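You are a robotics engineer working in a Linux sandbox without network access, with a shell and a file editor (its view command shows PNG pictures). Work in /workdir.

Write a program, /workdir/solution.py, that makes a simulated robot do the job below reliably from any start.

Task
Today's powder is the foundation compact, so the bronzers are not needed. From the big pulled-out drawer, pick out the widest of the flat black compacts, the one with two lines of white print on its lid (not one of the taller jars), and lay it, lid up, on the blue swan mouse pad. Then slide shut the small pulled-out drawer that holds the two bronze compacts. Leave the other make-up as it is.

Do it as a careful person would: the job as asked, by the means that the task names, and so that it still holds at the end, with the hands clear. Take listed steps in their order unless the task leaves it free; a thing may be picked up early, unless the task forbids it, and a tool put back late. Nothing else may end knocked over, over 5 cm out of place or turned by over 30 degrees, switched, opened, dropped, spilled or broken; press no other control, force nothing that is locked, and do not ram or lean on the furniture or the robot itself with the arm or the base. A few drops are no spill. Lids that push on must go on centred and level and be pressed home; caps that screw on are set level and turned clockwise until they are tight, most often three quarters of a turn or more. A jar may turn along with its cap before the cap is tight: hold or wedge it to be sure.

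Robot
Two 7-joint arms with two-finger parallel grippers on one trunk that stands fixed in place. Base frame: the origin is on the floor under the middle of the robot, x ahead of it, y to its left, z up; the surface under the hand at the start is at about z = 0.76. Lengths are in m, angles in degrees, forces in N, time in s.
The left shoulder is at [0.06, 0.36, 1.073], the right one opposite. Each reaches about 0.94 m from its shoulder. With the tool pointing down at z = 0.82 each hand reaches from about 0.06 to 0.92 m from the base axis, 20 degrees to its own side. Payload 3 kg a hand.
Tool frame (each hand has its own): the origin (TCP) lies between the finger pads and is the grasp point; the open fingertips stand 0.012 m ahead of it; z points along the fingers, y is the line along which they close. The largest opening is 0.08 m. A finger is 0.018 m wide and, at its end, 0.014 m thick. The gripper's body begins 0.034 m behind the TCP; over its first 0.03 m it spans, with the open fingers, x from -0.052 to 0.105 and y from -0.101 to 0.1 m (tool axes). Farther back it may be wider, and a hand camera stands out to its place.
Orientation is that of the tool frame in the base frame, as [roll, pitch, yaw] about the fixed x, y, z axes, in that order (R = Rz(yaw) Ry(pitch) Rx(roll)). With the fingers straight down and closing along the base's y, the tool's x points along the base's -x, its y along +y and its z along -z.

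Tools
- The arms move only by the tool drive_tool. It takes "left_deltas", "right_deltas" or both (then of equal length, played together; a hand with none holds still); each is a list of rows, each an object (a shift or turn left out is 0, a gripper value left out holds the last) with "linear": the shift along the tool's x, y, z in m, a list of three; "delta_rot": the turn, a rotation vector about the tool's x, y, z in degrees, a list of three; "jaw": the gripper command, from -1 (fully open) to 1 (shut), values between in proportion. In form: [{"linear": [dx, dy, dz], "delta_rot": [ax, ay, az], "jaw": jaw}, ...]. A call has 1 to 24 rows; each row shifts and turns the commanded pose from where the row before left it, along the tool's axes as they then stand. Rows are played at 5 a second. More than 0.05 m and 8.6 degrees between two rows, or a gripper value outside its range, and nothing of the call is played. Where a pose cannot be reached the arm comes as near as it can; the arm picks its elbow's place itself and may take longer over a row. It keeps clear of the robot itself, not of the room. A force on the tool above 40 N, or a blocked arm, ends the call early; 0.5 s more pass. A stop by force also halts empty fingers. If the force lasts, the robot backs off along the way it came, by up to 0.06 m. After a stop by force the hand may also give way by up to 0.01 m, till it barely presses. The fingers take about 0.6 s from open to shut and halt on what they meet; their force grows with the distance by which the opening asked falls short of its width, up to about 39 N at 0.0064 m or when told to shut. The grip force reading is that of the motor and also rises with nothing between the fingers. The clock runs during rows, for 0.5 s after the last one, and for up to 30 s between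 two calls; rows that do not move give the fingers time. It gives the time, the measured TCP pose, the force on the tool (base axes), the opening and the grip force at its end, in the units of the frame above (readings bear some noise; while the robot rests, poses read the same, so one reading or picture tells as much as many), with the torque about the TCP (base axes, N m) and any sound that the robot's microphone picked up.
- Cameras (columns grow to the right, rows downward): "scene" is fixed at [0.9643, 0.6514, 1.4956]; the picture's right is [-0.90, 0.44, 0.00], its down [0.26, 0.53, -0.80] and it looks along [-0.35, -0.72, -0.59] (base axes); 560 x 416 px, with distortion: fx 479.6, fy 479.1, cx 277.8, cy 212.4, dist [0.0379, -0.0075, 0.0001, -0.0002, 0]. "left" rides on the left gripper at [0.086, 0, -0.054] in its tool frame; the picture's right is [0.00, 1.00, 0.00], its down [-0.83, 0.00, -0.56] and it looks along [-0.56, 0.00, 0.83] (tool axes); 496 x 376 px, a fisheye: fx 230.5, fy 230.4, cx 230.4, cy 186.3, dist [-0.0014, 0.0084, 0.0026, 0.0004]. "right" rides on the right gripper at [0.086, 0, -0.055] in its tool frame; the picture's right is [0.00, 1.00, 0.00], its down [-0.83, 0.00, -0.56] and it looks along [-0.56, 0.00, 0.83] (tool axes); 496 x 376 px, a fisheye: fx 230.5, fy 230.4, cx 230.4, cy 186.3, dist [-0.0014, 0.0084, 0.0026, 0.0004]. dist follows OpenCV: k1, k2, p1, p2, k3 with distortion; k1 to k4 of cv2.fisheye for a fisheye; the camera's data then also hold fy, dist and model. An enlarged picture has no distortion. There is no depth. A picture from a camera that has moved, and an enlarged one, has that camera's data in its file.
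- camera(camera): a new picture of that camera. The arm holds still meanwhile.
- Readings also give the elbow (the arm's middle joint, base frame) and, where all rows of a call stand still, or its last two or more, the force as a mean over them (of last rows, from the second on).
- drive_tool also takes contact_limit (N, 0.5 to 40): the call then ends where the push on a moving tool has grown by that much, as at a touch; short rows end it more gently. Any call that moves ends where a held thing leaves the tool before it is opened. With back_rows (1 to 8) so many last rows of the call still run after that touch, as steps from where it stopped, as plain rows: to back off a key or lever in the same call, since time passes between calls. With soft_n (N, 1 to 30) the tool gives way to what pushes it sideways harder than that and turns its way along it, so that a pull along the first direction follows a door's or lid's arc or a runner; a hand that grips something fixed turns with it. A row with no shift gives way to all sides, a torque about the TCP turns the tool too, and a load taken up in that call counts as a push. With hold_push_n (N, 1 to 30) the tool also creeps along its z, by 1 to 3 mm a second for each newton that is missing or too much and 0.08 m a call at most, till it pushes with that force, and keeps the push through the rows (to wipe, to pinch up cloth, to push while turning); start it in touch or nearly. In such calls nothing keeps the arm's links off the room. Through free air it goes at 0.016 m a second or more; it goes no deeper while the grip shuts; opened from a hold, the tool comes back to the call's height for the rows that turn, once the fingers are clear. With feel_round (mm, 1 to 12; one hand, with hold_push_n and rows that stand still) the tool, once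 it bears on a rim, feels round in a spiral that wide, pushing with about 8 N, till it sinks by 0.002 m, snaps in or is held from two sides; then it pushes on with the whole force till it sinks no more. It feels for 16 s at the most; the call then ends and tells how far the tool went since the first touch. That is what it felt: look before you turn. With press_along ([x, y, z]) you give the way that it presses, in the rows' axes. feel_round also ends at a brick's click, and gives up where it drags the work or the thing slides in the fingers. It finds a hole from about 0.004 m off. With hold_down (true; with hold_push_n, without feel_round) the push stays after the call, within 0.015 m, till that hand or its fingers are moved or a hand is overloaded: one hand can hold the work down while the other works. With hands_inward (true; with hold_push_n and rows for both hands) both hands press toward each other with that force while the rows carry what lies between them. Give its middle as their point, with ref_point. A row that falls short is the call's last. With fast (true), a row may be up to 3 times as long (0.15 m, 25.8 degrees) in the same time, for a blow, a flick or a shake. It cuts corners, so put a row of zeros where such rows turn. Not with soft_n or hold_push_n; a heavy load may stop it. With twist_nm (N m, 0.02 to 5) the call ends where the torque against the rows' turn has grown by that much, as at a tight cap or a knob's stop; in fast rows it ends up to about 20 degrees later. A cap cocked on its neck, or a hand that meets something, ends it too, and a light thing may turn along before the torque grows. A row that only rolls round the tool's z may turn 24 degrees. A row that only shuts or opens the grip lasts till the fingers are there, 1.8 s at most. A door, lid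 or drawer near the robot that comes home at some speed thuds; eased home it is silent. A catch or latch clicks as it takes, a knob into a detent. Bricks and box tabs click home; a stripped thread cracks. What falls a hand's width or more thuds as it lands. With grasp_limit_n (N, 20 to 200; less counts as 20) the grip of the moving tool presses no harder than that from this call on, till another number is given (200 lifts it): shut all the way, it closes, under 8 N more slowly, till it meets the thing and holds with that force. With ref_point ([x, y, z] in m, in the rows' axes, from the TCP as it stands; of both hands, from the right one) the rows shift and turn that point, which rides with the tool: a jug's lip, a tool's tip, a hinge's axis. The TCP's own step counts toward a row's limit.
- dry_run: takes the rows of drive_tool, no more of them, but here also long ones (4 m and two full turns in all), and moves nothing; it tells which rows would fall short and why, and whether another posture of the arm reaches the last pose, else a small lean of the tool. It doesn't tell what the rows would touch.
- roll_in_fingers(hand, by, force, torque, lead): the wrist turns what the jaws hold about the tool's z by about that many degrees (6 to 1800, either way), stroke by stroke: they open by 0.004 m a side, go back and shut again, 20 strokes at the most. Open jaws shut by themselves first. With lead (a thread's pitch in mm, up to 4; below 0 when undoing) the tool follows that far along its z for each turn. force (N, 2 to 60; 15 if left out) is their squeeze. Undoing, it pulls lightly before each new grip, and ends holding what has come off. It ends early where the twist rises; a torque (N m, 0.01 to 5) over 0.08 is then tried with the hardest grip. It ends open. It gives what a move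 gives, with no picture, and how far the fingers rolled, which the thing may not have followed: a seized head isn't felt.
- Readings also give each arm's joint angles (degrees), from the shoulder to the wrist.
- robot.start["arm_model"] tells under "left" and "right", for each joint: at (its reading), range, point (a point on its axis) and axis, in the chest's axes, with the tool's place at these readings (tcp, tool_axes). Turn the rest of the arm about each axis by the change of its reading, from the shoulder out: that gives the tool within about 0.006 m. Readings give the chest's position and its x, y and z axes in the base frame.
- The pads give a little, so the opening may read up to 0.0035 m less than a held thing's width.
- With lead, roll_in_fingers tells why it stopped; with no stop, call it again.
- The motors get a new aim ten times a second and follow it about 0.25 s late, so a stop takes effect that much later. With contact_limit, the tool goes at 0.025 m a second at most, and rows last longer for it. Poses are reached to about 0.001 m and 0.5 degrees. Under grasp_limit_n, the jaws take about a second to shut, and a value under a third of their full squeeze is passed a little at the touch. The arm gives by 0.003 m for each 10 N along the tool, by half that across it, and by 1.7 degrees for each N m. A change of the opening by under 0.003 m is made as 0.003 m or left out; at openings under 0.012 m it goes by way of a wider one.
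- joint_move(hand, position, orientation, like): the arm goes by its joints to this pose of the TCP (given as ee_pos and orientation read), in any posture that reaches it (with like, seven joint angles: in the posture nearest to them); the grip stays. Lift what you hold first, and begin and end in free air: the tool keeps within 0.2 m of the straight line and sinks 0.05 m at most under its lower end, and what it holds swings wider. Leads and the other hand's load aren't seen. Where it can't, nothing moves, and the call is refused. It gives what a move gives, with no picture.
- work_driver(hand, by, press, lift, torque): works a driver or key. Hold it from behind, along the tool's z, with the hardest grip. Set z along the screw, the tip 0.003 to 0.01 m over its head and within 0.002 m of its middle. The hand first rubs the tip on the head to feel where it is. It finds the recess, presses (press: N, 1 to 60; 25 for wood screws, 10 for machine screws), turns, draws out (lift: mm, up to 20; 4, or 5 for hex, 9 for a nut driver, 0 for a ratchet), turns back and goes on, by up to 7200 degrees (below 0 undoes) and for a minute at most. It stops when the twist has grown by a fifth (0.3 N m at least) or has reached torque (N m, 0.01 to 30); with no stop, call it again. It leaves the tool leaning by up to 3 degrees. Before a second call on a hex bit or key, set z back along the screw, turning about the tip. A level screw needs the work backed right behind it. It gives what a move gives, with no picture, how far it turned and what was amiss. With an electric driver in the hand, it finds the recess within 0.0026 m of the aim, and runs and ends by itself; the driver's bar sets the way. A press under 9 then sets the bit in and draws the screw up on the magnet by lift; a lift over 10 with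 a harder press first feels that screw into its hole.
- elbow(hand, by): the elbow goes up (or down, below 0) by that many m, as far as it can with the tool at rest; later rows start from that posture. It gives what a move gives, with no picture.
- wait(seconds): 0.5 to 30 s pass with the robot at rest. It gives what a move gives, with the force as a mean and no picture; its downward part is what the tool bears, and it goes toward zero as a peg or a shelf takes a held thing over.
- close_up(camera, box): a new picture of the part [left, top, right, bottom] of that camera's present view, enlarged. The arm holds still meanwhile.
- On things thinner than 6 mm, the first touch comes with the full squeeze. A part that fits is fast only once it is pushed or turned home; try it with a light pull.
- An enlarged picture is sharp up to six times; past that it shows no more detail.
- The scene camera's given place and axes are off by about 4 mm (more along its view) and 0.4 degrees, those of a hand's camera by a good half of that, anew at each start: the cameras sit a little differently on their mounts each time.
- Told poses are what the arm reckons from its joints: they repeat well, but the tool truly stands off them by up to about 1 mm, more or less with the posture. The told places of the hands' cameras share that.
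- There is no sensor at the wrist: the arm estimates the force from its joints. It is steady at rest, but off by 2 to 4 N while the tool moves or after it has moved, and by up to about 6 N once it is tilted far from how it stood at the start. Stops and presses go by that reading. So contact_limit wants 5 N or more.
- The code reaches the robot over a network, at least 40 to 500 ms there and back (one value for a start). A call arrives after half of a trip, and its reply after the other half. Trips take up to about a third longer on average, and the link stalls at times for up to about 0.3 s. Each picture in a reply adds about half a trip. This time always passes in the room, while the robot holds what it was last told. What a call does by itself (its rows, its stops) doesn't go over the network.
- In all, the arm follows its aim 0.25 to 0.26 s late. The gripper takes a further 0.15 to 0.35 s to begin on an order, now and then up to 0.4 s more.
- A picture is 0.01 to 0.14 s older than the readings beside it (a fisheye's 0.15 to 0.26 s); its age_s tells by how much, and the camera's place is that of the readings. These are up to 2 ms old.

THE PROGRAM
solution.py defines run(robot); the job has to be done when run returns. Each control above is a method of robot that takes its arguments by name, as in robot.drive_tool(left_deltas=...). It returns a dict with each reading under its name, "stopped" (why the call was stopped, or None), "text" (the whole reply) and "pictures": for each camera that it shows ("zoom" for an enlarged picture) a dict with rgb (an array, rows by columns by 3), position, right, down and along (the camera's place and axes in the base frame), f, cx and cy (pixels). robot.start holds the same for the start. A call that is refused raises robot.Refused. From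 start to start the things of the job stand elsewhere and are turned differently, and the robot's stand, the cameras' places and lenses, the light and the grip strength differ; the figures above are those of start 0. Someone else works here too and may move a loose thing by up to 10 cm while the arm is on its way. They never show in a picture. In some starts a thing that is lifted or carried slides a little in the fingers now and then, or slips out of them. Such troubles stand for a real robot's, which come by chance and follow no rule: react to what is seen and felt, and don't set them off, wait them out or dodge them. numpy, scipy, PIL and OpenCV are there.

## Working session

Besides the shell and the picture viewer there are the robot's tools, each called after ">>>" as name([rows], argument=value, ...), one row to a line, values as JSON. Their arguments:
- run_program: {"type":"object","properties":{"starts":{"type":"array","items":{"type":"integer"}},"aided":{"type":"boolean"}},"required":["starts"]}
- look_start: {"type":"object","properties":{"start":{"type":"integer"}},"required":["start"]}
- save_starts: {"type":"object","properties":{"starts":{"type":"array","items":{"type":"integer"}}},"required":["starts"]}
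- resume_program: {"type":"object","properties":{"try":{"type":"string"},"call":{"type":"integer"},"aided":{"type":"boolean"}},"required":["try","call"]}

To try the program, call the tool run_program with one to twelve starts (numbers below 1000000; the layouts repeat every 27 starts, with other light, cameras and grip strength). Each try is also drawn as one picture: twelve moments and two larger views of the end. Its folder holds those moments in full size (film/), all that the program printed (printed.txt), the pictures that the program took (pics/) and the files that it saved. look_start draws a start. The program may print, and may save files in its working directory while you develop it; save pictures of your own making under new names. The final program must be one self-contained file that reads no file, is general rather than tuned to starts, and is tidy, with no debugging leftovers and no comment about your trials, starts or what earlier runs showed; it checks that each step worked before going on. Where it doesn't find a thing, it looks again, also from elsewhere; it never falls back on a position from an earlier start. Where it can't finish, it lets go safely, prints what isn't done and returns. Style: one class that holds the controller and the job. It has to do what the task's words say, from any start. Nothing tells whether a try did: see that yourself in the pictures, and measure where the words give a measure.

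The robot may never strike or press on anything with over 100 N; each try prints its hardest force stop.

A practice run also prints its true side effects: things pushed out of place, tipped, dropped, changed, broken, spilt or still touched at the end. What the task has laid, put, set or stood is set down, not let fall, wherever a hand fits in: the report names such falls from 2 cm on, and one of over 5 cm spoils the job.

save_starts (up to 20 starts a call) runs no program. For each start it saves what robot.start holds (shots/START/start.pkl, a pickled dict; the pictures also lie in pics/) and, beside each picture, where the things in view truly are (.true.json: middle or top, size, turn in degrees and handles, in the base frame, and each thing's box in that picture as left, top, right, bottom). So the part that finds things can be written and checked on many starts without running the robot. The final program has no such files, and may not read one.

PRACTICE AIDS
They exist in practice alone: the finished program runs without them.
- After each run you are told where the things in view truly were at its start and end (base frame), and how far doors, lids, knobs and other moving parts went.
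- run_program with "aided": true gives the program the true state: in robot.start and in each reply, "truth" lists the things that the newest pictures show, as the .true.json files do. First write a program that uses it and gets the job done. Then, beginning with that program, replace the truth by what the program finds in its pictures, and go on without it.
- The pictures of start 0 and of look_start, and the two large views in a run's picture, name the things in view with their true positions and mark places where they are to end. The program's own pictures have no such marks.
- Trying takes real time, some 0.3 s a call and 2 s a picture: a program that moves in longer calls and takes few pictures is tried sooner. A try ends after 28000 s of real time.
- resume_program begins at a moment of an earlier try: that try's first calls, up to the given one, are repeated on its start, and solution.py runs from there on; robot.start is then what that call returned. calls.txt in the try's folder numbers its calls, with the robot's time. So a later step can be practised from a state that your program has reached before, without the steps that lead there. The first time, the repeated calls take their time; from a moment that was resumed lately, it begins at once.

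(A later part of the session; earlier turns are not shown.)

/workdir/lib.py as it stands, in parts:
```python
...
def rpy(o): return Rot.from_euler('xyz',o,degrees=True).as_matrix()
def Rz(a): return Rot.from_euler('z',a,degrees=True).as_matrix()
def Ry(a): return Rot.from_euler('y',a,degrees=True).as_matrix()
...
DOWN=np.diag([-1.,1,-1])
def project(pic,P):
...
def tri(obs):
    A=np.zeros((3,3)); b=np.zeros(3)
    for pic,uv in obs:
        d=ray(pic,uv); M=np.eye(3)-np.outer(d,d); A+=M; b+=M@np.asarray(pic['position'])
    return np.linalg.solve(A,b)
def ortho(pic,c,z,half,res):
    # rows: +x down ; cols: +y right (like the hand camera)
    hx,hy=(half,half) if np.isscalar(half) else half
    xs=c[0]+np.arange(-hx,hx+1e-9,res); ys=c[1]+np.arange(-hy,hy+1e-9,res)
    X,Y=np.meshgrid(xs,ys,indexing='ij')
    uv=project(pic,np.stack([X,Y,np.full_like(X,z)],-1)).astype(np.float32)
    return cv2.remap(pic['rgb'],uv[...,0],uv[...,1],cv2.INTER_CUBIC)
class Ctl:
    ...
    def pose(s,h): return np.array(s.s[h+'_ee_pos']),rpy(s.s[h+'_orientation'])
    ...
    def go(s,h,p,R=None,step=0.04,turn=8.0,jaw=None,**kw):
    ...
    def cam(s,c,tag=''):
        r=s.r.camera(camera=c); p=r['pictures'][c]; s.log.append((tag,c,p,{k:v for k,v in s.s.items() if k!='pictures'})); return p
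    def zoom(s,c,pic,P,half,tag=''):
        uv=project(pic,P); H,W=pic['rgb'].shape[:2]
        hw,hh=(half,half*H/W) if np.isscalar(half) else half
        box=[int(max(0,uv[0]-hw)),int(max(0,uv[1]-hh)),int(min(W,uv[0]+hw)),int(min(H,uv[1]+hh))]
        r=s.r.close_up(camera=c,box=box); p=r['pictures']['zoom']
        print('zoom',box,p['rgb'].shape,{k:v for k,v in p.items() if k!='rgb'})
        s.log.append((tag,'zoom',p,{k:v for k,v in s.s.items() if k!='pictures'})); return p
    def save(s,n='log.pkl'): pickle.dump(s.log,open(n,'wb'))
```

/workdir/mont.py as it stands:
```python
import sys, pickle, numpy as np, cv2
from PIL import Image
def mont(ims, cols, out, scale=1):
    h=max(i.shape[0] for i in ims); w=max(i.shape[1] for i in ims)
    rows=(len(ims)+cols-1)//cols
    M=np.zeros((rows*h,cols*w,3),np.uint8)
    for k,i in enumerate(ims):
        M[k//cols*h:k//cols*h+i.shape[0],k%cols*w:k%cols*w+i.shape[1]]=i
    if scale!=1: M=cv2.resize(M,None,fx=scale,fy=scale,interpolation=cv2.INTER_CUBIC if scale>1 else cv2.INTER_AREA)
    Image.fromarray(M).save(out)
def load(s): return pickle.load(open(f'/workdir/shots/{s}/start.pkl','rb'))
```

>>> run_program(starts=[0], aided=true)

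```text
start 0: the program ran to its end; ended at 22 s after 25 calls; force stops 0; side effects: none; picture: runs/004_start0/film.png
truly, at the start (base frame, m): large black compact middle [0.768, 0.175, 0.778], turned -88.0 degrees; swan mouse pad top [0.372, 0.002, 0.764], turned -178.0 degrees; upper narrow unit middle drawer middle [0.902, -0.056, 1.008], slid to 0.15 (shut 0.0, open 0.176); sunny bronzer compact lid middle [0.878, -0.027, 1.011], turned to -0.0 degrees (shut 0.0, open 115.0); sunny bronzer compact middle [0.878, -0.027, 1.001], turned -78.0 degrees; amber bronzer compact lid middle [0.938, -0.086, 1.011], turned to -0.0 degrees (shut 0.0, open 115.0); nail polish cap middle [0.981, -0.282, 0.961], turned -73.0 degrees; amber bronzer compact middle [0.938, -0.086, 1.001], turned -78.0 degrees; nail polish cap middle [0.987, -0.243, 0.961], turned -67.0 degrees; nail polish cap middle [0.99, -0.343, 0.961], turned -101.0 degrees; nail polish cap middle [0.981, -0.391, 0.961], turned -65.0 degrees; lipstick middle [0.997, -0.097, 1.058], turned -75.0 degrees; nail polish bottle middle [0.981, -0.282, 0.944], turned -73.0 degrees; stopwatch middle [0.622, -0.167, 0.769], turned -94.0 degrees; nail polish bottle middle [0.987, -0.243, 0.944], turned -67.0 degrees; nail polish bottle middle [0.99, -0.343, 0.944], turned -101.0 degrees
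truly, at the end (base frame, m): large black compact middle [0.768, 0.175, 0.778], turned -88.0 degrees; swan mouse pad top [0.372, 0.002, 0.764], turned -178.0 degrees; upper narrow unit middle drawer middle [0.902, -0.056, 1.008], slid to 0.15 (shut 0.0, open 0.176); sunny bronzer compact lid middle [0.878, -0.027, 1.011], turned to -0.0 degrees (shut 0.0, open 115.0); sunny bronzer compact middle [0.878, -0.027, 1.001], turned -78.0 degrees; amber bronzer compact lid middle [0.938, -0.086, 1.011], turned to -0.0 degrees (shut 0.0, open 115.0); amber bronzer compact middle [0.938, -0.086, 1.001], turned -78.0 degrees; lipstick middle [0.997, -0.097, 1.058], turned -75.0 degrees; lipstick middle [1.0, -0.008, 1.058], turned -95.0 degrees; lipstick middle [1.004, -0.041, 1.058], turned -101.0 degrees; knotted lanyard hank middle [0.618, -0.082, 0.767], turned -98.0 degrees; lilac compact lid middle [0.674, 0.099, 0.788], turned to -0.0 degrees (shut 0.0, open 115.0); stopwatch reset button middle [0.651, -0.146, 0.769], slid to -0.0 (shut 0.0, open 0.002); whistle middle [0.589, -0.116, 0.769], turned -100.0 degrees; stopwatch lanyard middle [0.587, -0.093, 0.762]; stopwatch lanyard middle [0.583, -0.089, 0.763]
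truly, parts that move: upper narrow unit middle drawer slides from 0 (shut) to 176 (open) mm: 150 at the start, 150 to 150 on the way, 150 at the end; sunny bronzer compact lid turns from 0 (shut) to 115 (open) degrees: -0 at the start, -0 to -0 on the way, -0 at the end; amber bronzer compact lid turns from 0 (shut) to 115 (open) degrees: -0 at the start, -0 to -0 on the way, -0 at the end; large black compact lid turns from 0 (shut) to 115 (open) degrees: -0 at the start, -0 to -0 on the way, -0 at the end; large unit bottom drawer slides from 0 (shut) to 306 (open) mm: 301 at the start, 301 to 301 on the way, 301 at the end; grey compact lid turns from 0 (shut) to 115 (open) degrees: -0 at the start, -0 to -0 on the way, -0 at the end; lilac compact lid turns from 0 (shut) to 115 (open) degrees: -0 at the start, -0 to -0 on the way, -0 at the end; little peach compact lid turns from 0 (shut) to 115 (open) degrees: -0 at the start, -0 to -0 on the way, -0 at the end
6, 3) {'position': array([0.6016, 0.3001, 1.0008]), 'right': array([0.5768, 0.8169, 0.001 ]), 'down': array([ 0.6761, -0.478 ,  0.5607]), 'along': array([ 0.4586, -0.3227, -0.8281]), 'f': 327.8, 'cx': 239.0, 'cy': 143.3, 'age_s': 0.17}
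zoom [165, 183, 285, 274] (496, 496, 3) {'position': array([0.6016, 0.3   , 1.0008]), 'right': array([0.5767, 0.817 , 0.0011]), 'down': array([ 0.6761, -0.4779,  0.5607]), 'along': array([ 0.4586, -0.3226, -0.8281]), 'f': 883.8, 'cx': 271.3, 'cy': 72.2, 'age_s': 0.191}
go left [0.6745 0.123  0.946 ] -> [0.6754, 0.1232, 0.9463] [179.8, -0.2, -149.8] [-0.4, 3.8, -0.7] [17.7, 26.8, 3.8, 100.2, -2.0, 53.4, 52.5] 11.5 []
zoom [91, 130, 351, 327] (496, 496, 3) {'position': array([0.6016, 0.0804, 1.0018]), 'right': array([-0.5   ,  0.866 ,  0.0021]), 'down': array([0.7187, 0.4136, 0.5589]), 'along': array([ 0.4832,  0.281 , -0.8292]), 'f': 334.7, 'cx': 271.0, 'cy': 158.8, 'age_s': 0.189}
zoom [168, 173, 288, 264] (496, 496, 3) {'position': array([0.6016, 0.0804, 1.0019]), 'right': array([-0.4998,  0.8661,  0.0019]), 'down': array([0.7187, 0.4134, 0.559 ]), 'along': array([ 0.4834,  0.2808, -0.8292]), 'f': 894.4, 'cx': 258.1, 'cy': 113.2, 'age_s': 0.187}
go left [0.55 0.35 1.2 ] -> [0.5487, 0.3512, 1.1984] [-179.7, 0.2, 179.7] [-0.5, -0.1, -2.2] [5.1, -13.4, -3.8, 114.7, -0.6, 78.5, 1.3] 15.2 []
go right [ 0.786 -0.05   1.246] -> [0.7335, -0.129, 1.2235] [-179.9, 0.0, 179.9] [-1.9, -3.1, -0.7] [17.0, 46.5, 6.6, 25.1, -5.1, 108.5, 20.0] 17.5 []
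zoom [173, 120, 393, 287] (496, 496, 3) {'position': array([ 0.6475, -0.1288,  1.2791]), 'right': array([ 0.0017,  1.    , -0.0011]), 'down': array([ 8.269e-01, -8.000e-04,  5.623e-01]), 'along': array([ 0.5623, -0.0018, -0.8269]), 'f': 414.6, 'cx': 112.8, 'cy': 203.7, 'age_s': 0.191}
go right [ 0.6493 -0.05    1.1287] -> [0.649, -0.0506, 1.1289] [180.0, 20.1, 179.8] [0.5, -1.2, -0.5] [22.2, 9.6, 8.0, 103.1, -14.7, 50.7, 37.7] 20.2 []
zoom [119, 150, 339, 317] (496, 496, 3) {'position': array([ 0.5497, -0.0498,  1.152 ]), 'right': array([-4.e-04,  1.e+00,  7.e-04]), 'down': array([ 5.855e-01, -3.000e-04,  8.107e-01]), 'along': array([ 8.107e-01,  6.000e-04, -5.855e-01]), 'f': 422.1, 'cx': 251.6, 'cy': 136.4, 'age_s': 0.183}
zoom [174, 52, 354, 186] (414, 560, 3) {'position': array([0.9643, 0.6514, 1.4956]), 'right': array([-0.8998,  0.4363,  0.    ]), 'down': array([ 0.259 ,  0.5341, -0.8047]), 'along': array([-0.3511, -0.7241, -0.5936]), 'f': 1485.5, 'cx': 322.5, 'cy': 495.4, 'age_s': 0.026}
```

```bash
cd /workdir; ls runs/004_start0 runs/004_start0/pics; head -c 3500 runs/004_start0/printed.txt; cat runs/004_start0/calls.txt | cut -c1-150; python -c "
from mont import *
L=pickle.load(open('runs/004_start0/log.pkl','rb'))
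D={l[0]:l[2] for l in L}
mont([D[k]['rgb'] for k in ['z0','z1','z2','z3','zz0','zz1','zz2','zz3']],4,'v/a.png',1)
mont([D[k]['rgb'] for k in ['dz0','dz1','hand']],3,'v/b.png',1.25)
"
```

```text
runs/004_start0:
calls.txt
film
film.png
log.pkl
pics
printed.txt
solution.py

runs/004_start0/pics:
000_left.json
000_left.png
000_right.json
000_right.png
000_scene.json
000_scene.png
002_left.json
002_left.png
003_zoom.json
003_zoom.png
004_zoom.json
004_zoom.png
007_left.json
007_left.png
008_zoom.json
008_zoom.png
009_zoom.json
009_zoom.png
011_left.json
011_left.png
012_zoom.json
012_zoom.png
013_zoom.json
013_zoom.png
016_left.json
016_left.png
017_zoom.json
017_zoom.png
018_zoom.json
018_zoom.png
022_right.json
022_right.png
023_zoom.json
023_zoom.png
025_right.json
025_right.png
026_zoom.json
026_zoom.png
027_scene.json
027_scene.png
028_zoom.json
028_zoom.png
go left [0.8231 0.175  1.0147] -> [0.7458, 0.2048, 1.0979] [179.9, -16.3, -179.8] [0.1, 0.6, -1.2] [9.5, 54.0, 6.8, 29.1, -1.7, 112.8, 14.0] 2.2 []
time: 2.2
left_ee_pos: [0.7458, 0.2048, 1.0979]
left_orientation: [179.9, -16.3, -179.8]
left_wrist_force: [0.1, 0.6, -1.2]
left_moment: [-0.12, -0.01, -0.07]
left_opening: 0.0799
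left_grip_force: 0.0
left_joint angles: [9.5, 54.0, 6.8, 29.1, -1.7, 112.8, 14.0]
left_elbow: [0.3579, 0.2999, 1.1918]
left hand out of reach, approached as far as the arm can: row 6 (row 6: the arm is stretched; short by 0.005 m and 0.0 degrees)
right_ee_pos: [0.6272, -0.2911, 1.1791]
right_orientation: [-180.0, 0.0, 179.9]
right_wrist_force: [-1.5, -0.2, 0.5]
right_moment: [0.15, -0.18, -0.01]
right_opening: 0.0799
right_grip_force: 0.1
right_joint angles: [4.6, 1.5, 2.4, 100.7, -0.1, 77.8, 7.1]
right_elbow: [0.15, -0.3488, 1.387]
left joints allow a turn about the tool's z of: [230.0, -110.0]
chest position: [-0.0001, -0.0002, 1.0731]
chest axes: [[1.0, -0.0001, 0.0002], [0.0001, 1.0, 0.0], [-0.0002, 0.0, 1.0]] dict_keys(['stopped', 'text', 'time', 'left_ee_pos', 'left_orientation', 'left_wrist_force', 'left_moment', 'left_opening', 'left_grip_force', 'left_joint angles', 'left_elbow', 'left hand out of reach, approached as far as the arm can', 'right_ee_pos', 'right_orientation', 'right_wrist_force', 'right_moment', 'right_opening', 'right_grip_force', 'right_joint angles', 'right_elbow', "left joints allow a turn about the tool's z of", 'chest position', 'chest axes', 'truth', 'pictures'])
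zoom [82, 79, 342, 276] (496, 496, 3) {'position': array([0.6792, 0.2048, 1.1743]), 'right': array([-0.0028,  1.    ,  0.0015]), 'down': array([0.9518, 0.0022, 0.3068]), 'along': array([ 0.3068,  0.0023, -0.9518]), 'f': 355.9, 'cx': 292.1, 'cy': 267.7, 'age_s': 0.2}
zoom [152, 121, 272, 212] (496, 496, 3) {'position': array([0.6791, 0.2048, 1.1744]), 'right': array([-0.0028,  1.    ,  0.0015]), 'down': array([0.9518, 0.0022, 0.3068]), 'along': array([ 0.3068,  0.0023, -0.9518]), 'f': 898.9, 'cx': 327.1, 'cy': 331.9, 'age_s': 0.188}
go left [0.706 0.175 0.966] -> [0.7055, 0.1756, 0.9659] [-179.9, 0.1, -180.0] [-0.4, 1.0, -2.0] [9.9, 27.3, 7.1, 96.5, -3.8, 56.3, 18.3] 5.1 []
zoom [100, 94, 360, 291] (496, 496, 3) {'position': array([0.62  , 0.1757, 1.0208]), 'right': array([ 4.0e-04,  1.0e+00, -1.4e-03]), 'down': array([8.258e-01, 5.000e-04, 5.640e-01]), 'along': array([ 0.564 , -0.0014, -0.8258]), 'f': 361.0, 'cx': 248.9, 'cy': 234.3, 'age_s': 0.174}
zoom [170, 134, 290, 225] (496, 496, 3) {'position': array([0.62  , 0.1757, 1.0208]), 'right': array([ 4.0e-04,  1.0e+00, -1.4e-03]), 'down': array([8.259e-01, 4.000e-04, 5.639e-01]), 'along': array([ 0.5639, -0.0014, -0.8259]), 'f': 914.7, 'cx': 249.6, 'cy': 276.7, 'age_s': 0.185}
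go left [0.6704 0.2507 0.946 ] -> [0.671, 0.2505, 0.9457] [179.9, -0.1, 144.7] [-0.3, -0.8, -0.4] [0.0, 20.8, 10.9, 110.1, -5.2, 49.6, -21.7] 8.0 []
zoom [104, 138, 364, 336] (496, 496, 3) {'position': array([0.6016, 0.3001, 1.0008]), 'right': array([0.5768, 0.8169, 0.001 ]), 'down': array([ 0.6761, -0.478 ,  0.5607]), 'along': array([ 0.4586, -0.3227, -0.8281]), 'f': 327.8, 'cx': 239.0, 'cy': 143.3, 'age_s': 0.17}
zoom [165, 183, 285, 274] (496, 496, 3) {'position': array([0.6016, 0.3   , 1.0008]), 'right': array([0.5767, 0.817 , 0.0011]), 'down': array([ 0.6761, -0.4779,  0.5607]), 'along': array([ 0.4586, -0.3226, -0.8281]), 'f': 883.8, 'cx': 271.3, 'cy': 72.2, 'age_s': 0.191}
go left [0.6745 0.123 1 2.2 s drive_tool
2 2.4 s camera
3 2.7 s close_up
4 3.0 s close_up
5 5.1 s drive_tool
6 5.3 s camera
7 5.7 s close_up
8 6.0 s close_up
9 8.0 s drive_tool
10 8.2 s camera
11 8.5 s close_up
12 8.8 s close_up
13 11.5 s drive_tool
14 11.7 s camera
15 12.0 s close_up
16 12.3 s close_up
17 15.2 s drive_tool
18 17.5 s drive_tool
19 17.7 s camera
20 18.0 s close_up
21 20.2 s drive_tool
22 20.4 s camera
23 20.7 s close_up
24 21.0 s camera
25 21.3 s close_up
```

View /workdir/v/a.png

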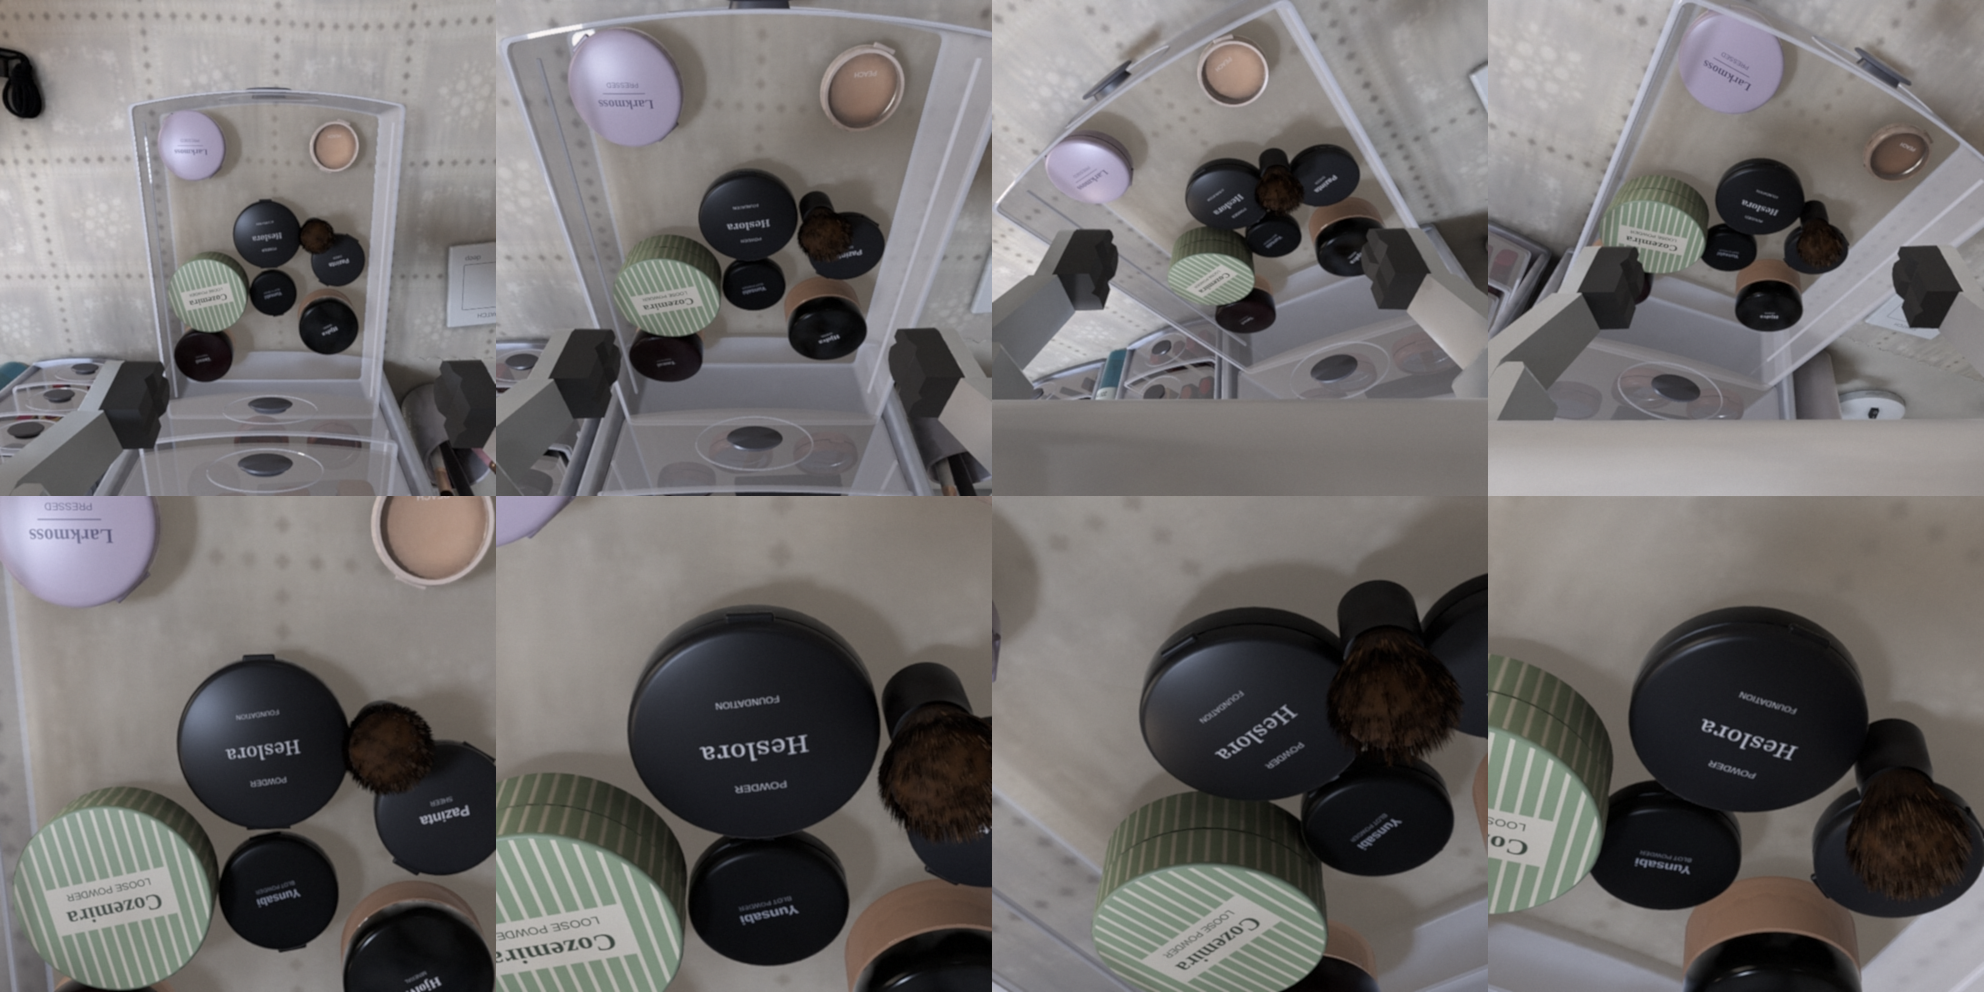

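View /workdir/v/b.png

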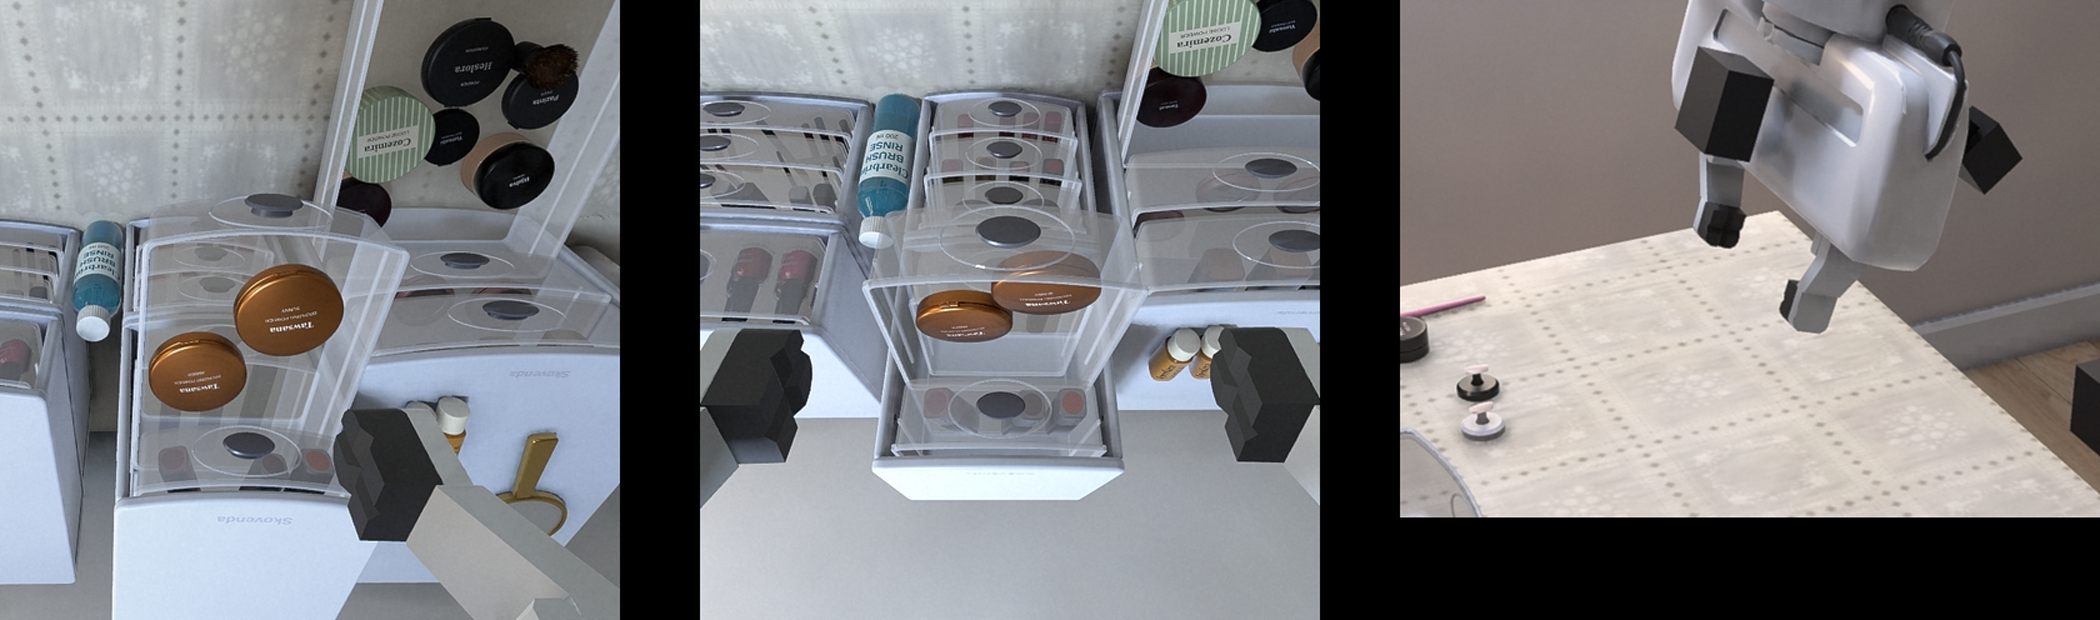

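```bash
cd /workdir; python -c "
from mont import *
from lib import *
L=pickle.load(open('runs/004_start0/log.pkl','rb'))
D={l[0]:l[2] for l in L}
C=np.array([0.768,0.175,0.79])
def grid(im,half,res):
    im=im.copy(); n=im.shape[0]
    for k in np.arange(-0.16,0.161,0.02):
        i=int(round((k+half)/res))
        if 0<=i<n:
            col=(255,255,0) if abs(k)<1e-6 else (0,255,255)
            im[i,::4]=col; im[::4,i]=col
            cv2.putText(im,'%d'%round(k*1000),(i,12),0,0.4,(255,0,0),1); cv2.putText(im,'%d'%round(k*1000),(0,i),0,0.4,(255,0,0),1)
    return im
ims=[grid(ortho(D[k],C,z,0.16,0.0004),0.16,0.0004) for k,z in (('z0',0.79),('z0',0.825))]
mont(ims,2,'v/a.png',1.15)
# triangulate
o=lambda k,u,v:(D[k],(u%496,v%496))
print('front-left rim corner',tri([o('z0',131,103),o('z1',499,42),o('z3',1681,3)]))
print('front-right rim corner',tri([o('z0',404,104),o('z2',1286,2)]))
print('Heslora s',tri([o('zz0',270,750),o('zz1',765,750),o('zz2',1262,727),o('zz3',1757,741)]))
print('green label',tri([o('z0',207,297),o('z1',667,300),o('z2',1211,277)]))
print('yunsabi',tri([o('zz0',277,899),o('zz1',768,911),o('zz2',1385,838),o('zz3',1664,867)]))
print('big knob',tri([o('z0',271,405),o('z1',755,437),o('z2',1334,367),o('z3',1673,387)]))
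o=lambda k,u,v:(D[k],(u/1.25%560,v/1.25))
print('small knob',tri([o('dz0',273,204),o('dz1',1007,230)]))
print('top knob',tri([o('dz0',249,445),o('dz1',1000,404)]))
print('rim l',tri([o('dz0',139,240),o('dz1',866,287)]))
print('rim r',tri([o('dz0',408,252),o('dz1',1146,287)]))
print('top l',tri([o('dz0',116,503),o('dz1',872,466)]))
print('sunny',tri([o('dz0',293,322),o('dz1',1046,301)]))
"
```

```text
front-left rim corner [0.63993019 0.06494208 0.83865961]
front-right rim corner [0.63989171 0.30200184 0.84205617]
Heslora s [0.76825787 0.18099164 0.79003706]
green label [0.83522798 0.11004628 0.801286  ]
yunsabi [0.83949383 0.18359935 0.78703889]
big knob [0.92847145 0.18326856 0.86804693]
small knob [ 0.79122526 -0.05345152  1.01594864]
top knob [ 0.94002808 -0.05939675  1.06941411]
rim l [ 0.80041073 -0.12771563  1.04238563]
rim r [0.80834581 0.01893035 1.04018253]
top l [ 0.94555291 -0.14401977  1.10604055]
sunny [ 0.87769914 -0.02892136  1.01997501]
```

View /workdir/v/a.png

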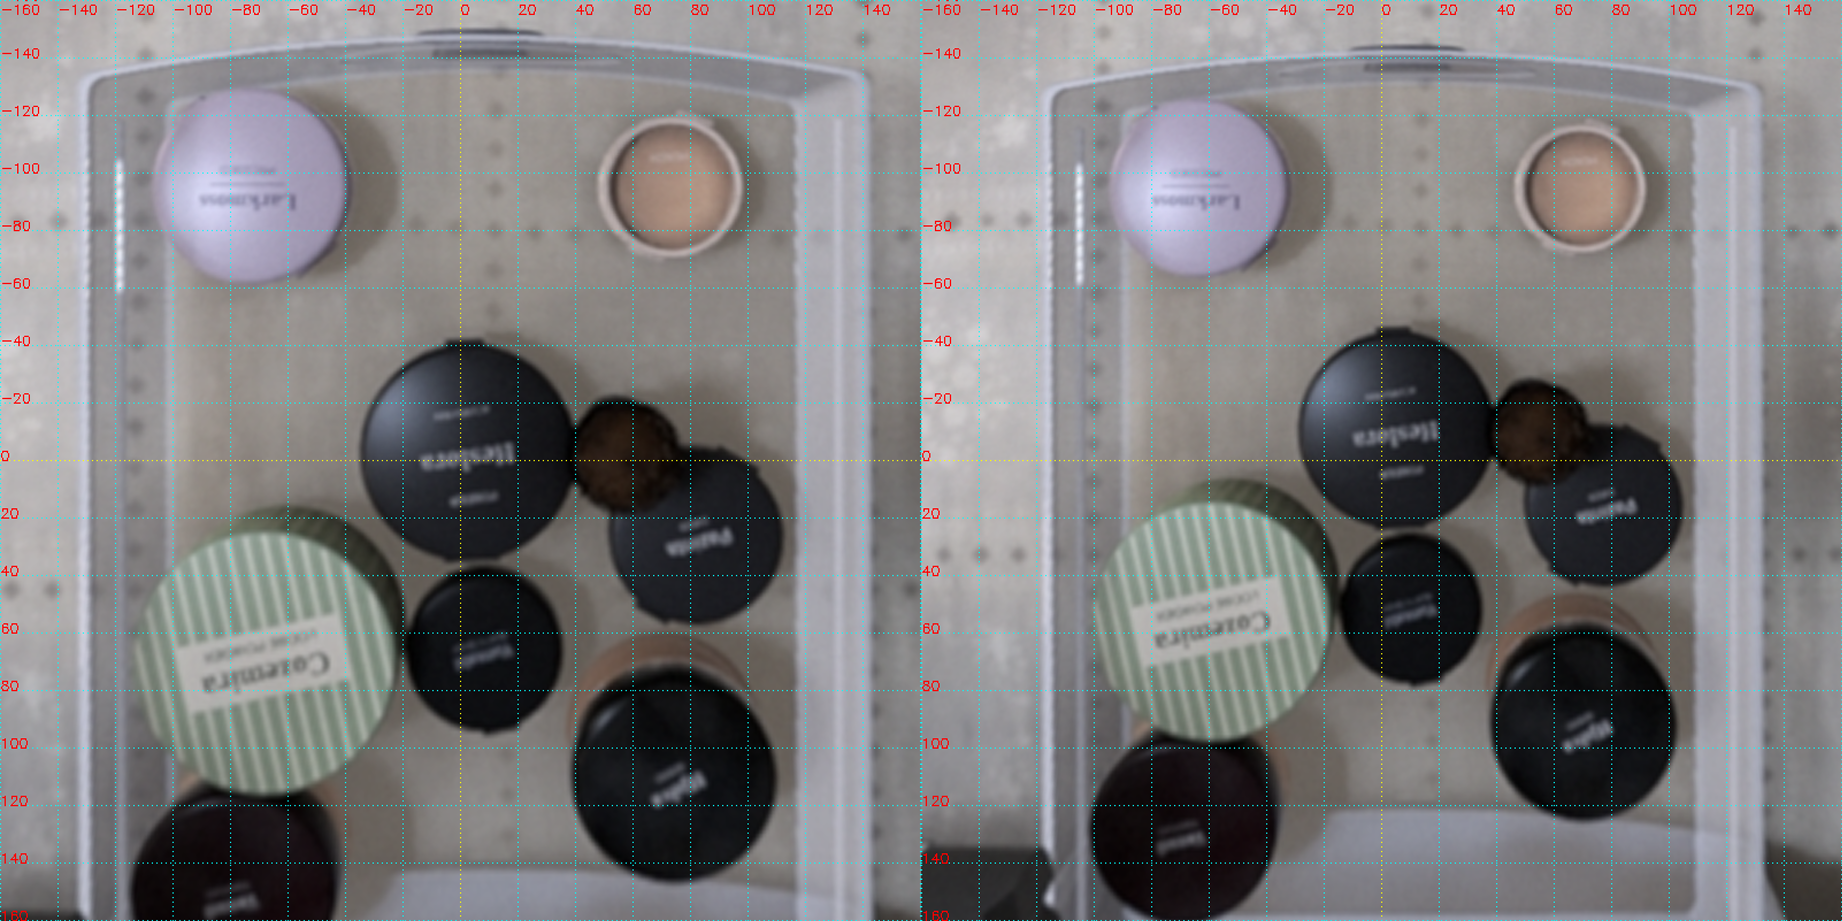

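```bash
cd /workdir; cat > job.py <<'E'
def run(robot):
    c=Ctl(robot)
    off=np.array([0.086,0,-0.054])
    # right camera looks along +y
    R=Rz(90)@Ry(-55.8)@DOWN
    c.go('right',[0.5,-0.36,1.15],DOWN)
    c.go('right',np.array([0.5,-0.33,1.135])-R@off,R)
    P=np.array([0.5,0.10,1.10])
    for k,a in enumerate([0,-90,90]):
        c.go('left',P,Rz(a)@DOWN)
        c.go('left',P,Rz(a)@DOWN)
        p=c.cam('right','v%d'%k)
        c.zoom('right',p,P+[0,0,0.04],(68,68),'z%d'%k)
        c.zoom('right',p,P+[0,0,0.02],(40,40),'zz%d'%k)
    c.go('left',[0.42,0.3,1.0],DOWN)
    p=c.cam('left','f')
    t,Rt=c.pose('left')
    c.zoom('left',p,t,(125,60),'fz')
    c.zoom('left',p,t+Rt@[0,0.045,0],(42,42),'fzr')
    c.zoom('left',p,t+Rt@[0,-0.045,0],(42,42),'fzl')
    c.go('left',[0.42,0.3,1.0],DOWN,jaw=1)
    c.s=robot.wait(seconds=1)
    c.zoom('left',p,t,(42,42),'fzc')
    c.save()
E
cat lib.py job.py > solution.py
```

```text
(no output)
```

>>> run_program(starts=[0], aided=true)

```text
start 0: the program ran to its end; ended at 30 s after 25 calls; force stops 0; side effects: none; picture: runs/005_start0/film.png
truly, at the start (base frame, m): large black compact middle [0.768, 0.175, 0.778], turned -88.0 degrees; swan mouse pad top [0.372, 0.002, 0.764], turned -178.0 degrees; upper narrow unit middle drawer middle [0.902, -0.056, 1.008], slid to 0.15 (shut 0.0, open 0.176); sunny bronzer compact lid middle [0.878, -0.027, 1.011], turned to -0.0 degrees (shut 0.0, open 115.0); sunny bronzer compact middle [0.878, -0.027, 1.001], turned -78.0 degrees; amber bronzer compact lid middle [0.938, -0.086, 1.011], turned to -0.0 degrees (shut 0.0, open 115.0); nail polish cap middle [0.981, -0.282, 0.961], turned -73.0 degrees; amber bronzer compact middle [0.938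, -0.086, 1.001], turned -78.0 degrees; nail polish cap middle [0.987, -0.243, 0.961], turned -67.0 degrees; nail polish cap middle [0.99, -0.343, 0.961], turned -101.0 degrees; nail polish cap middle [0.981, -0.391, 0.961], turned -65.0 degrees; lipstick middle [0.997, -0.097, 1.058], turned -75.0 degrees; nail polish bottle middle [0.981, -0.282, 0.944], turned -73.0 degrees; stopwatch middle [0.622, -0.167, 0.769], turned -94.0 degrees; nail polish bottle middle [0.987, -0.243, 0.944], turned -67.0 degrees; nail polish bottle middle [0.99, -0.343, 0.944], turned -101.0 degrees
truly, at the end (base frame, m): large black compact middle [0.768, 0.175, 0.778], turned -88.0 degrees; swan mouse pad top [0.372, 0.002, 0.764], turned -178.0 degrees; upper narrow unit middle drawer middle [0.902, -0.056, 1.008], slid to 0.15 (shut 0.0, open 0.176); little peach compact lid middle [0.674, 0.247, 0.783], turned to -0.0 degrees (shut 0.0, open 115.0); little peach compact middle [0.675, 0.247, 0.776], turned -110.0 degrees; swan mouse pad middle [0.372, 0.002, 0.762], turned -177.0 degrees; lilac compact lid middle [0.674, 0.099, 0.788], turned to -0.0 degrees (shut 0.0, open 115.0); lilac compact middle [0.674, 0.099, 0.778], turned -50.0 degrees; kabuki brush middle [0.763, 0.227, 0.801], turned -90.0 degrees; large black compact lid middle [0.768, 0.175, 0.788], turned to -0.0 degrees (shut 0.0, open 115.0); stopwatch lanyard middle [0.574, -0.16, 0.762]; stopwatch lanyard middle [0.579, -0.152, 0.763]; stopwatch middle [0.622, -0.167, 0.769], turned -94.0 degrees; whistle middle [0.589, -0.116, 0.769], turned -100.0 degrees; grey compact lid middle [0.799, 0.255, 0.786], turned to -0.0 degrees (shut 0.0, open 115.0); grey compact middle [0.798, 0.255, 0.777], turned 60.0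 degrees
truly, parts that move: upper narrow unit middle drawer slides from 0 (shut) to 176 (open) mm: 150 at the start, 150 to 150 on the way, 150 at the end; sunny bronzer compact lid turns from 0 (shut) to 115 (open) degrees: -0 at the start, -0 to -0 on the way, -0 at the end; amber bronzer compact lid turns from 0 (shut) to 115 (open) degrees: -0 at the start, -0 to -0 on the way, -0 at the end; lilac compact lid turns from 0 (shut) to 115 (open) degrees: -0 at the start, -0 to -0 on the way, -0 at the end; little peach compact lid turns from 0 (shut) to 115 (open) degrees: -0 at the start, -0 to -0 on the way, -0 at the end; large black compact lid turns from 0 (shut) to 115 (open) degrees: -0 at the start, -0 to -0 on the way, -0 at the end; grey compact lid turns from 0 (shut) to 115 (open) degrees: -0 at the start, -0 to -0 on the way, -0 at the end; stopwatch reset button slides from 0 (shut) to 2 (open) mm: -0 at the start, -0 to -0 on the way, -0 at the end
37, 269, 217] (496, 496, 3) {'position': array([ 0.4994, -0.3314,  1.136 ]), 'right': array([-1.    , -0.0036, -0.0016]), 'down': array([-1.6e-03,  2.0e-04,  1.0e+00]), 'along': array([-3.6e-03,  1.0e+00, -2.0e-04]), 'f': 1392.1, 'cx': 256.3, 'cy': 306.5, 'age_s': 0.201}
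go left [0.5 0.1 1.1] -> [0.4991, 0.1004, 1.0999] [-179.6, -0.3, -89.8] [-1.0, 1.9, -1.1] [7.1, -8.5, 22.5, 123.4, 3.6, 64.0, 118.0] 20.5 []
go left [0.5 0.1 1.1] -> [0.5007, 0.0994, 1.1005] [-180.0, -0.1, -90.0] [-1.3, 1.3, -0.3] [7.1, -7.9, 22.5, 122.6, 3.4, 64.8, 117.9] 21.4 []
zoom [161, 120, 297, 256] (496, 496, 3) {'position': array([ 0.4994, -0.3314,  1.136 ]), 'right': array([-1.    , -0.0037, -0.0016]), 'down': array([-1.7e-03,  2.0e-04,  1.0e+00]), 'along': array([-3.7e-03,  1.0e+00, -2.0e-04]), 'f': 789.5, 'cx': 253.3, 'cy': 241.2, 'age_s': 0.182}
zoom [189, 137, 269, 217] (496, 496, 3) {'position': array([ 0.4994, -0.3314,  1.136 ]), 'right': array([-1.    , -0.0037, -0.0016]), 'down': array([-1.6e-03,  2.0e-04,  1.0e+00]), 'along': array([-3.7e-03,  1.0e+00, -2.0e-04]), 'f': 1392.1, 'cx': 256.3, 'cy': 306.5, 'age_s': 0.203}
go left [0.42 0.3  1.  ] -> [0.4192, 0.2995, 1.0001] [179.9, 0.1, 179.6] [1.2, -0.6, -0.2] [11.6, -27.0, -2.1, 157.3, -1.4, 49.7, 10.2] 25.5 []
zoom [104, 218, 354, 338] (496, 496, 3) {'position': array([0.3342, 0.2999, 1.0551]), 'right': array([0.0019, 1.    , 0.0041]), 'down': array([ 0.8267, -0.0038,  0.5627]), 'along': array([ 0.5627,  0.0024, -0.8267]), 'f': 343.1, 'cx': 251.4, 'cy': 73.1, 'age_s': 0.185}
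zoom [285, 230, 369, 314] (496, 496, 3) {'position': array([0.3343, 0.2999, 1.0551]), 'right': array([0.0014, 1.    , 0.0041]), 'down': array([ 0.8268, -0.0034,  0.5626]), 'along': array([ 0.5626,  0.0025, -0.8268]), 'f': 926.1, 'cx': -226.7, 'cy': -176.0, 'age_s': 0.173}
zoom [88, 230, 172, 314] (496, 496, 3) {'position': array([0.3343, 0.2999, 1.0551]), 'right': array([0.0013, 1.    , 0.004 ]), 'down': array([ 0.8268, -0.0033,  0.5626]), 'along': array([ 0.5626,  0.0025, -0.8268]), 'f': 908.1, 'cx': 734.2, 'cy': -170.8, 'age_s': 0.195}
go left [0.42 0.3  1.  ] -> [0.42, 0.3009, 1.0001] [-180.0, -0.4, -179.6] [-1.6, 0.7, -1.6] [11.4, -26.7, -2.2, 156.9, -1.1, 50.2, 10.6] 28.2 []
zoom [187, 236, 271, 320] (496, 496, 3) {'position': array([0.3351, 0.3008, 1.0558]), 'right': array([-8.1e-03,  1.0e+00, -8.0e-04]), 'down': array([0.8306, 0.0072, 0.5568]), 'along': array([ 0.5568,  0.0038, -0.8307]), 'f': 1113.0, 'cx': 255.9, 'cy': -243.9, 'age_s': 0.183}
```

```bash
cd /workdir; grep '^go' runs/005_start0/printed.txt; python -c "
from mont import *
from lib import *
L=pickle.load(open('runs/005_start0/log.pkl','rb'))
D={l[0]:l for l in L}
def side(k,axis,off=0,res=0.0003):
    _,_,pic,s=D[k]
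    t=np.array(s['left_ee_pos']); R=rpy(s['left_orientation'])
    a=np.arange(-0.12,0.12,res); z=np.arange(-0.16,0.03,res)
    Z,A=np.meshgrid(z,a,indexing='ij')
    P=np.zeros(Z.shape+(3,)); P[...,axis]=A; P[...,2]=Z; P[...,1-axis]=off
    uv=project(pic,t+P@R.T).astype(np.float32)
    im=cv2.remap(pic['rgb'],uv[...,0],uv[...,1],cv2.INTER_CUBIC)
    im=(255*(im/255.)**0.7).astype(np.uint8)
    for v in range(-120,121,20):
        i=int((v/1000+0.12)/res)
        if i<im.shape[1]: im[::5,i]=(0,255,255); cv2.putText(im,str(v),(i,12),0,0.4,(255,0,0),1)
    for v in range(-160,30,20):
        i=int((v/1000+0.16)/res); im[i,::5]=(0,255,255); cv2.putText(im,str(v),(0,i),0,0.4,(255,0,0),1)
    return im
mont([side('z0',0),side('z1',1),side('z2',1),np.hstack([D['fz'][2]['rgb'][:,:400],D['fzc'][2]['rgb'][:,50:450]])],2,'v/a.png',1)
"
```

```text
go right [ 0.5  -0.36  1.15] -> [0.5002, -0.3593, 1.1506] [-180.0, -0.1, 179.9] [-0.1, -0.5, -0.1] [1.6, -21.4, -1.3, 129.3, -0.5, 72.1, 0.6] 2.2 []
go right [ 0.5    -0.237   1.1758] -> [0.4994, -0.2383, 1.1748] [-179.8, 55.8, -89.7] [1.2, -3.4, -3.8] [37.3, -24.8, -36.1, 134.4, 44.9, 69.4, -104.8] 6.3 []
go left [0.5 0.1 1.1] -> [0.5002, 0.0998, 1.1] [179.9, 0.1, 180.0] [-0.6, 0.2, -0.6] [12.8, -7.8, 17.1, 122.8, 2.4, 64.6, 28.8] 8.4 []
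go left [0.5 0.1 1.1] -> [0.5004, 0.0999, 1.1002] [180.0, 0.0, 180.0] [-0.1, 0.2, -0.8] [12.8, -7.8, 17.1, 122.8, 2.5, 64.6, 28.6] 9.3 []
go left [0.5 0.1 1.1] -> [0.5005, 0.0998, 1.1001] [-179.9, -0.1, 90.0] [0.3, 1.8, -2.0] [18.0, -7.5, 12.1, 122.6, 1.7, 64.8, -60.8] 13.4 []
go left [0.5 0.1 1.1] -> [0.4997, 0.1002, 1.1002] [-179.9, -0.1, 90.0] [0.3, 1.3, -2.1] [18.0, -7.7, 12.1, 122.8, 1.8, 64.8, -60.7] 14.3 []
go left [0.5 0.1 1.1] -> [0.4991, 0.1004, 1.0999] [-179.6, -0.3, -89.8] [-1.0, 1.9, -1.1] [7.1, -8.5, 22.5, 123.4, 3.6, 64.0, 118.0] 20.5 []
go left [0.5 0.1 1.1] -> [0.5007, 0.0994, 1.1005] [-180.0, -0.1, -90.0] [-1.3, 1.3, -0.3] [7.1, -7.9, 22.5, 122.6, 3.4, 64.8, 117.9] 21.4 []
go left [0.42 0.3  1.  ] -> [0.4192, 0.2995, 1.0001] [179.9, 0.1, 179.6] [1.2, -0.6, -0.2] [11.6, -27.0, -2.1, 157.3, -1.4, 49.7, 10.2] 25.5 []
go left [0.42 0.3  1.  ] -> [0.42, 0.3009, 1.0001] [-180.0, -0.4, -179.6] [-1.6, 0.7, -1.6] [11.4, -26.7, -2.2, 156.9, -1.1, 50.2, 10.6] 28.2 []
```

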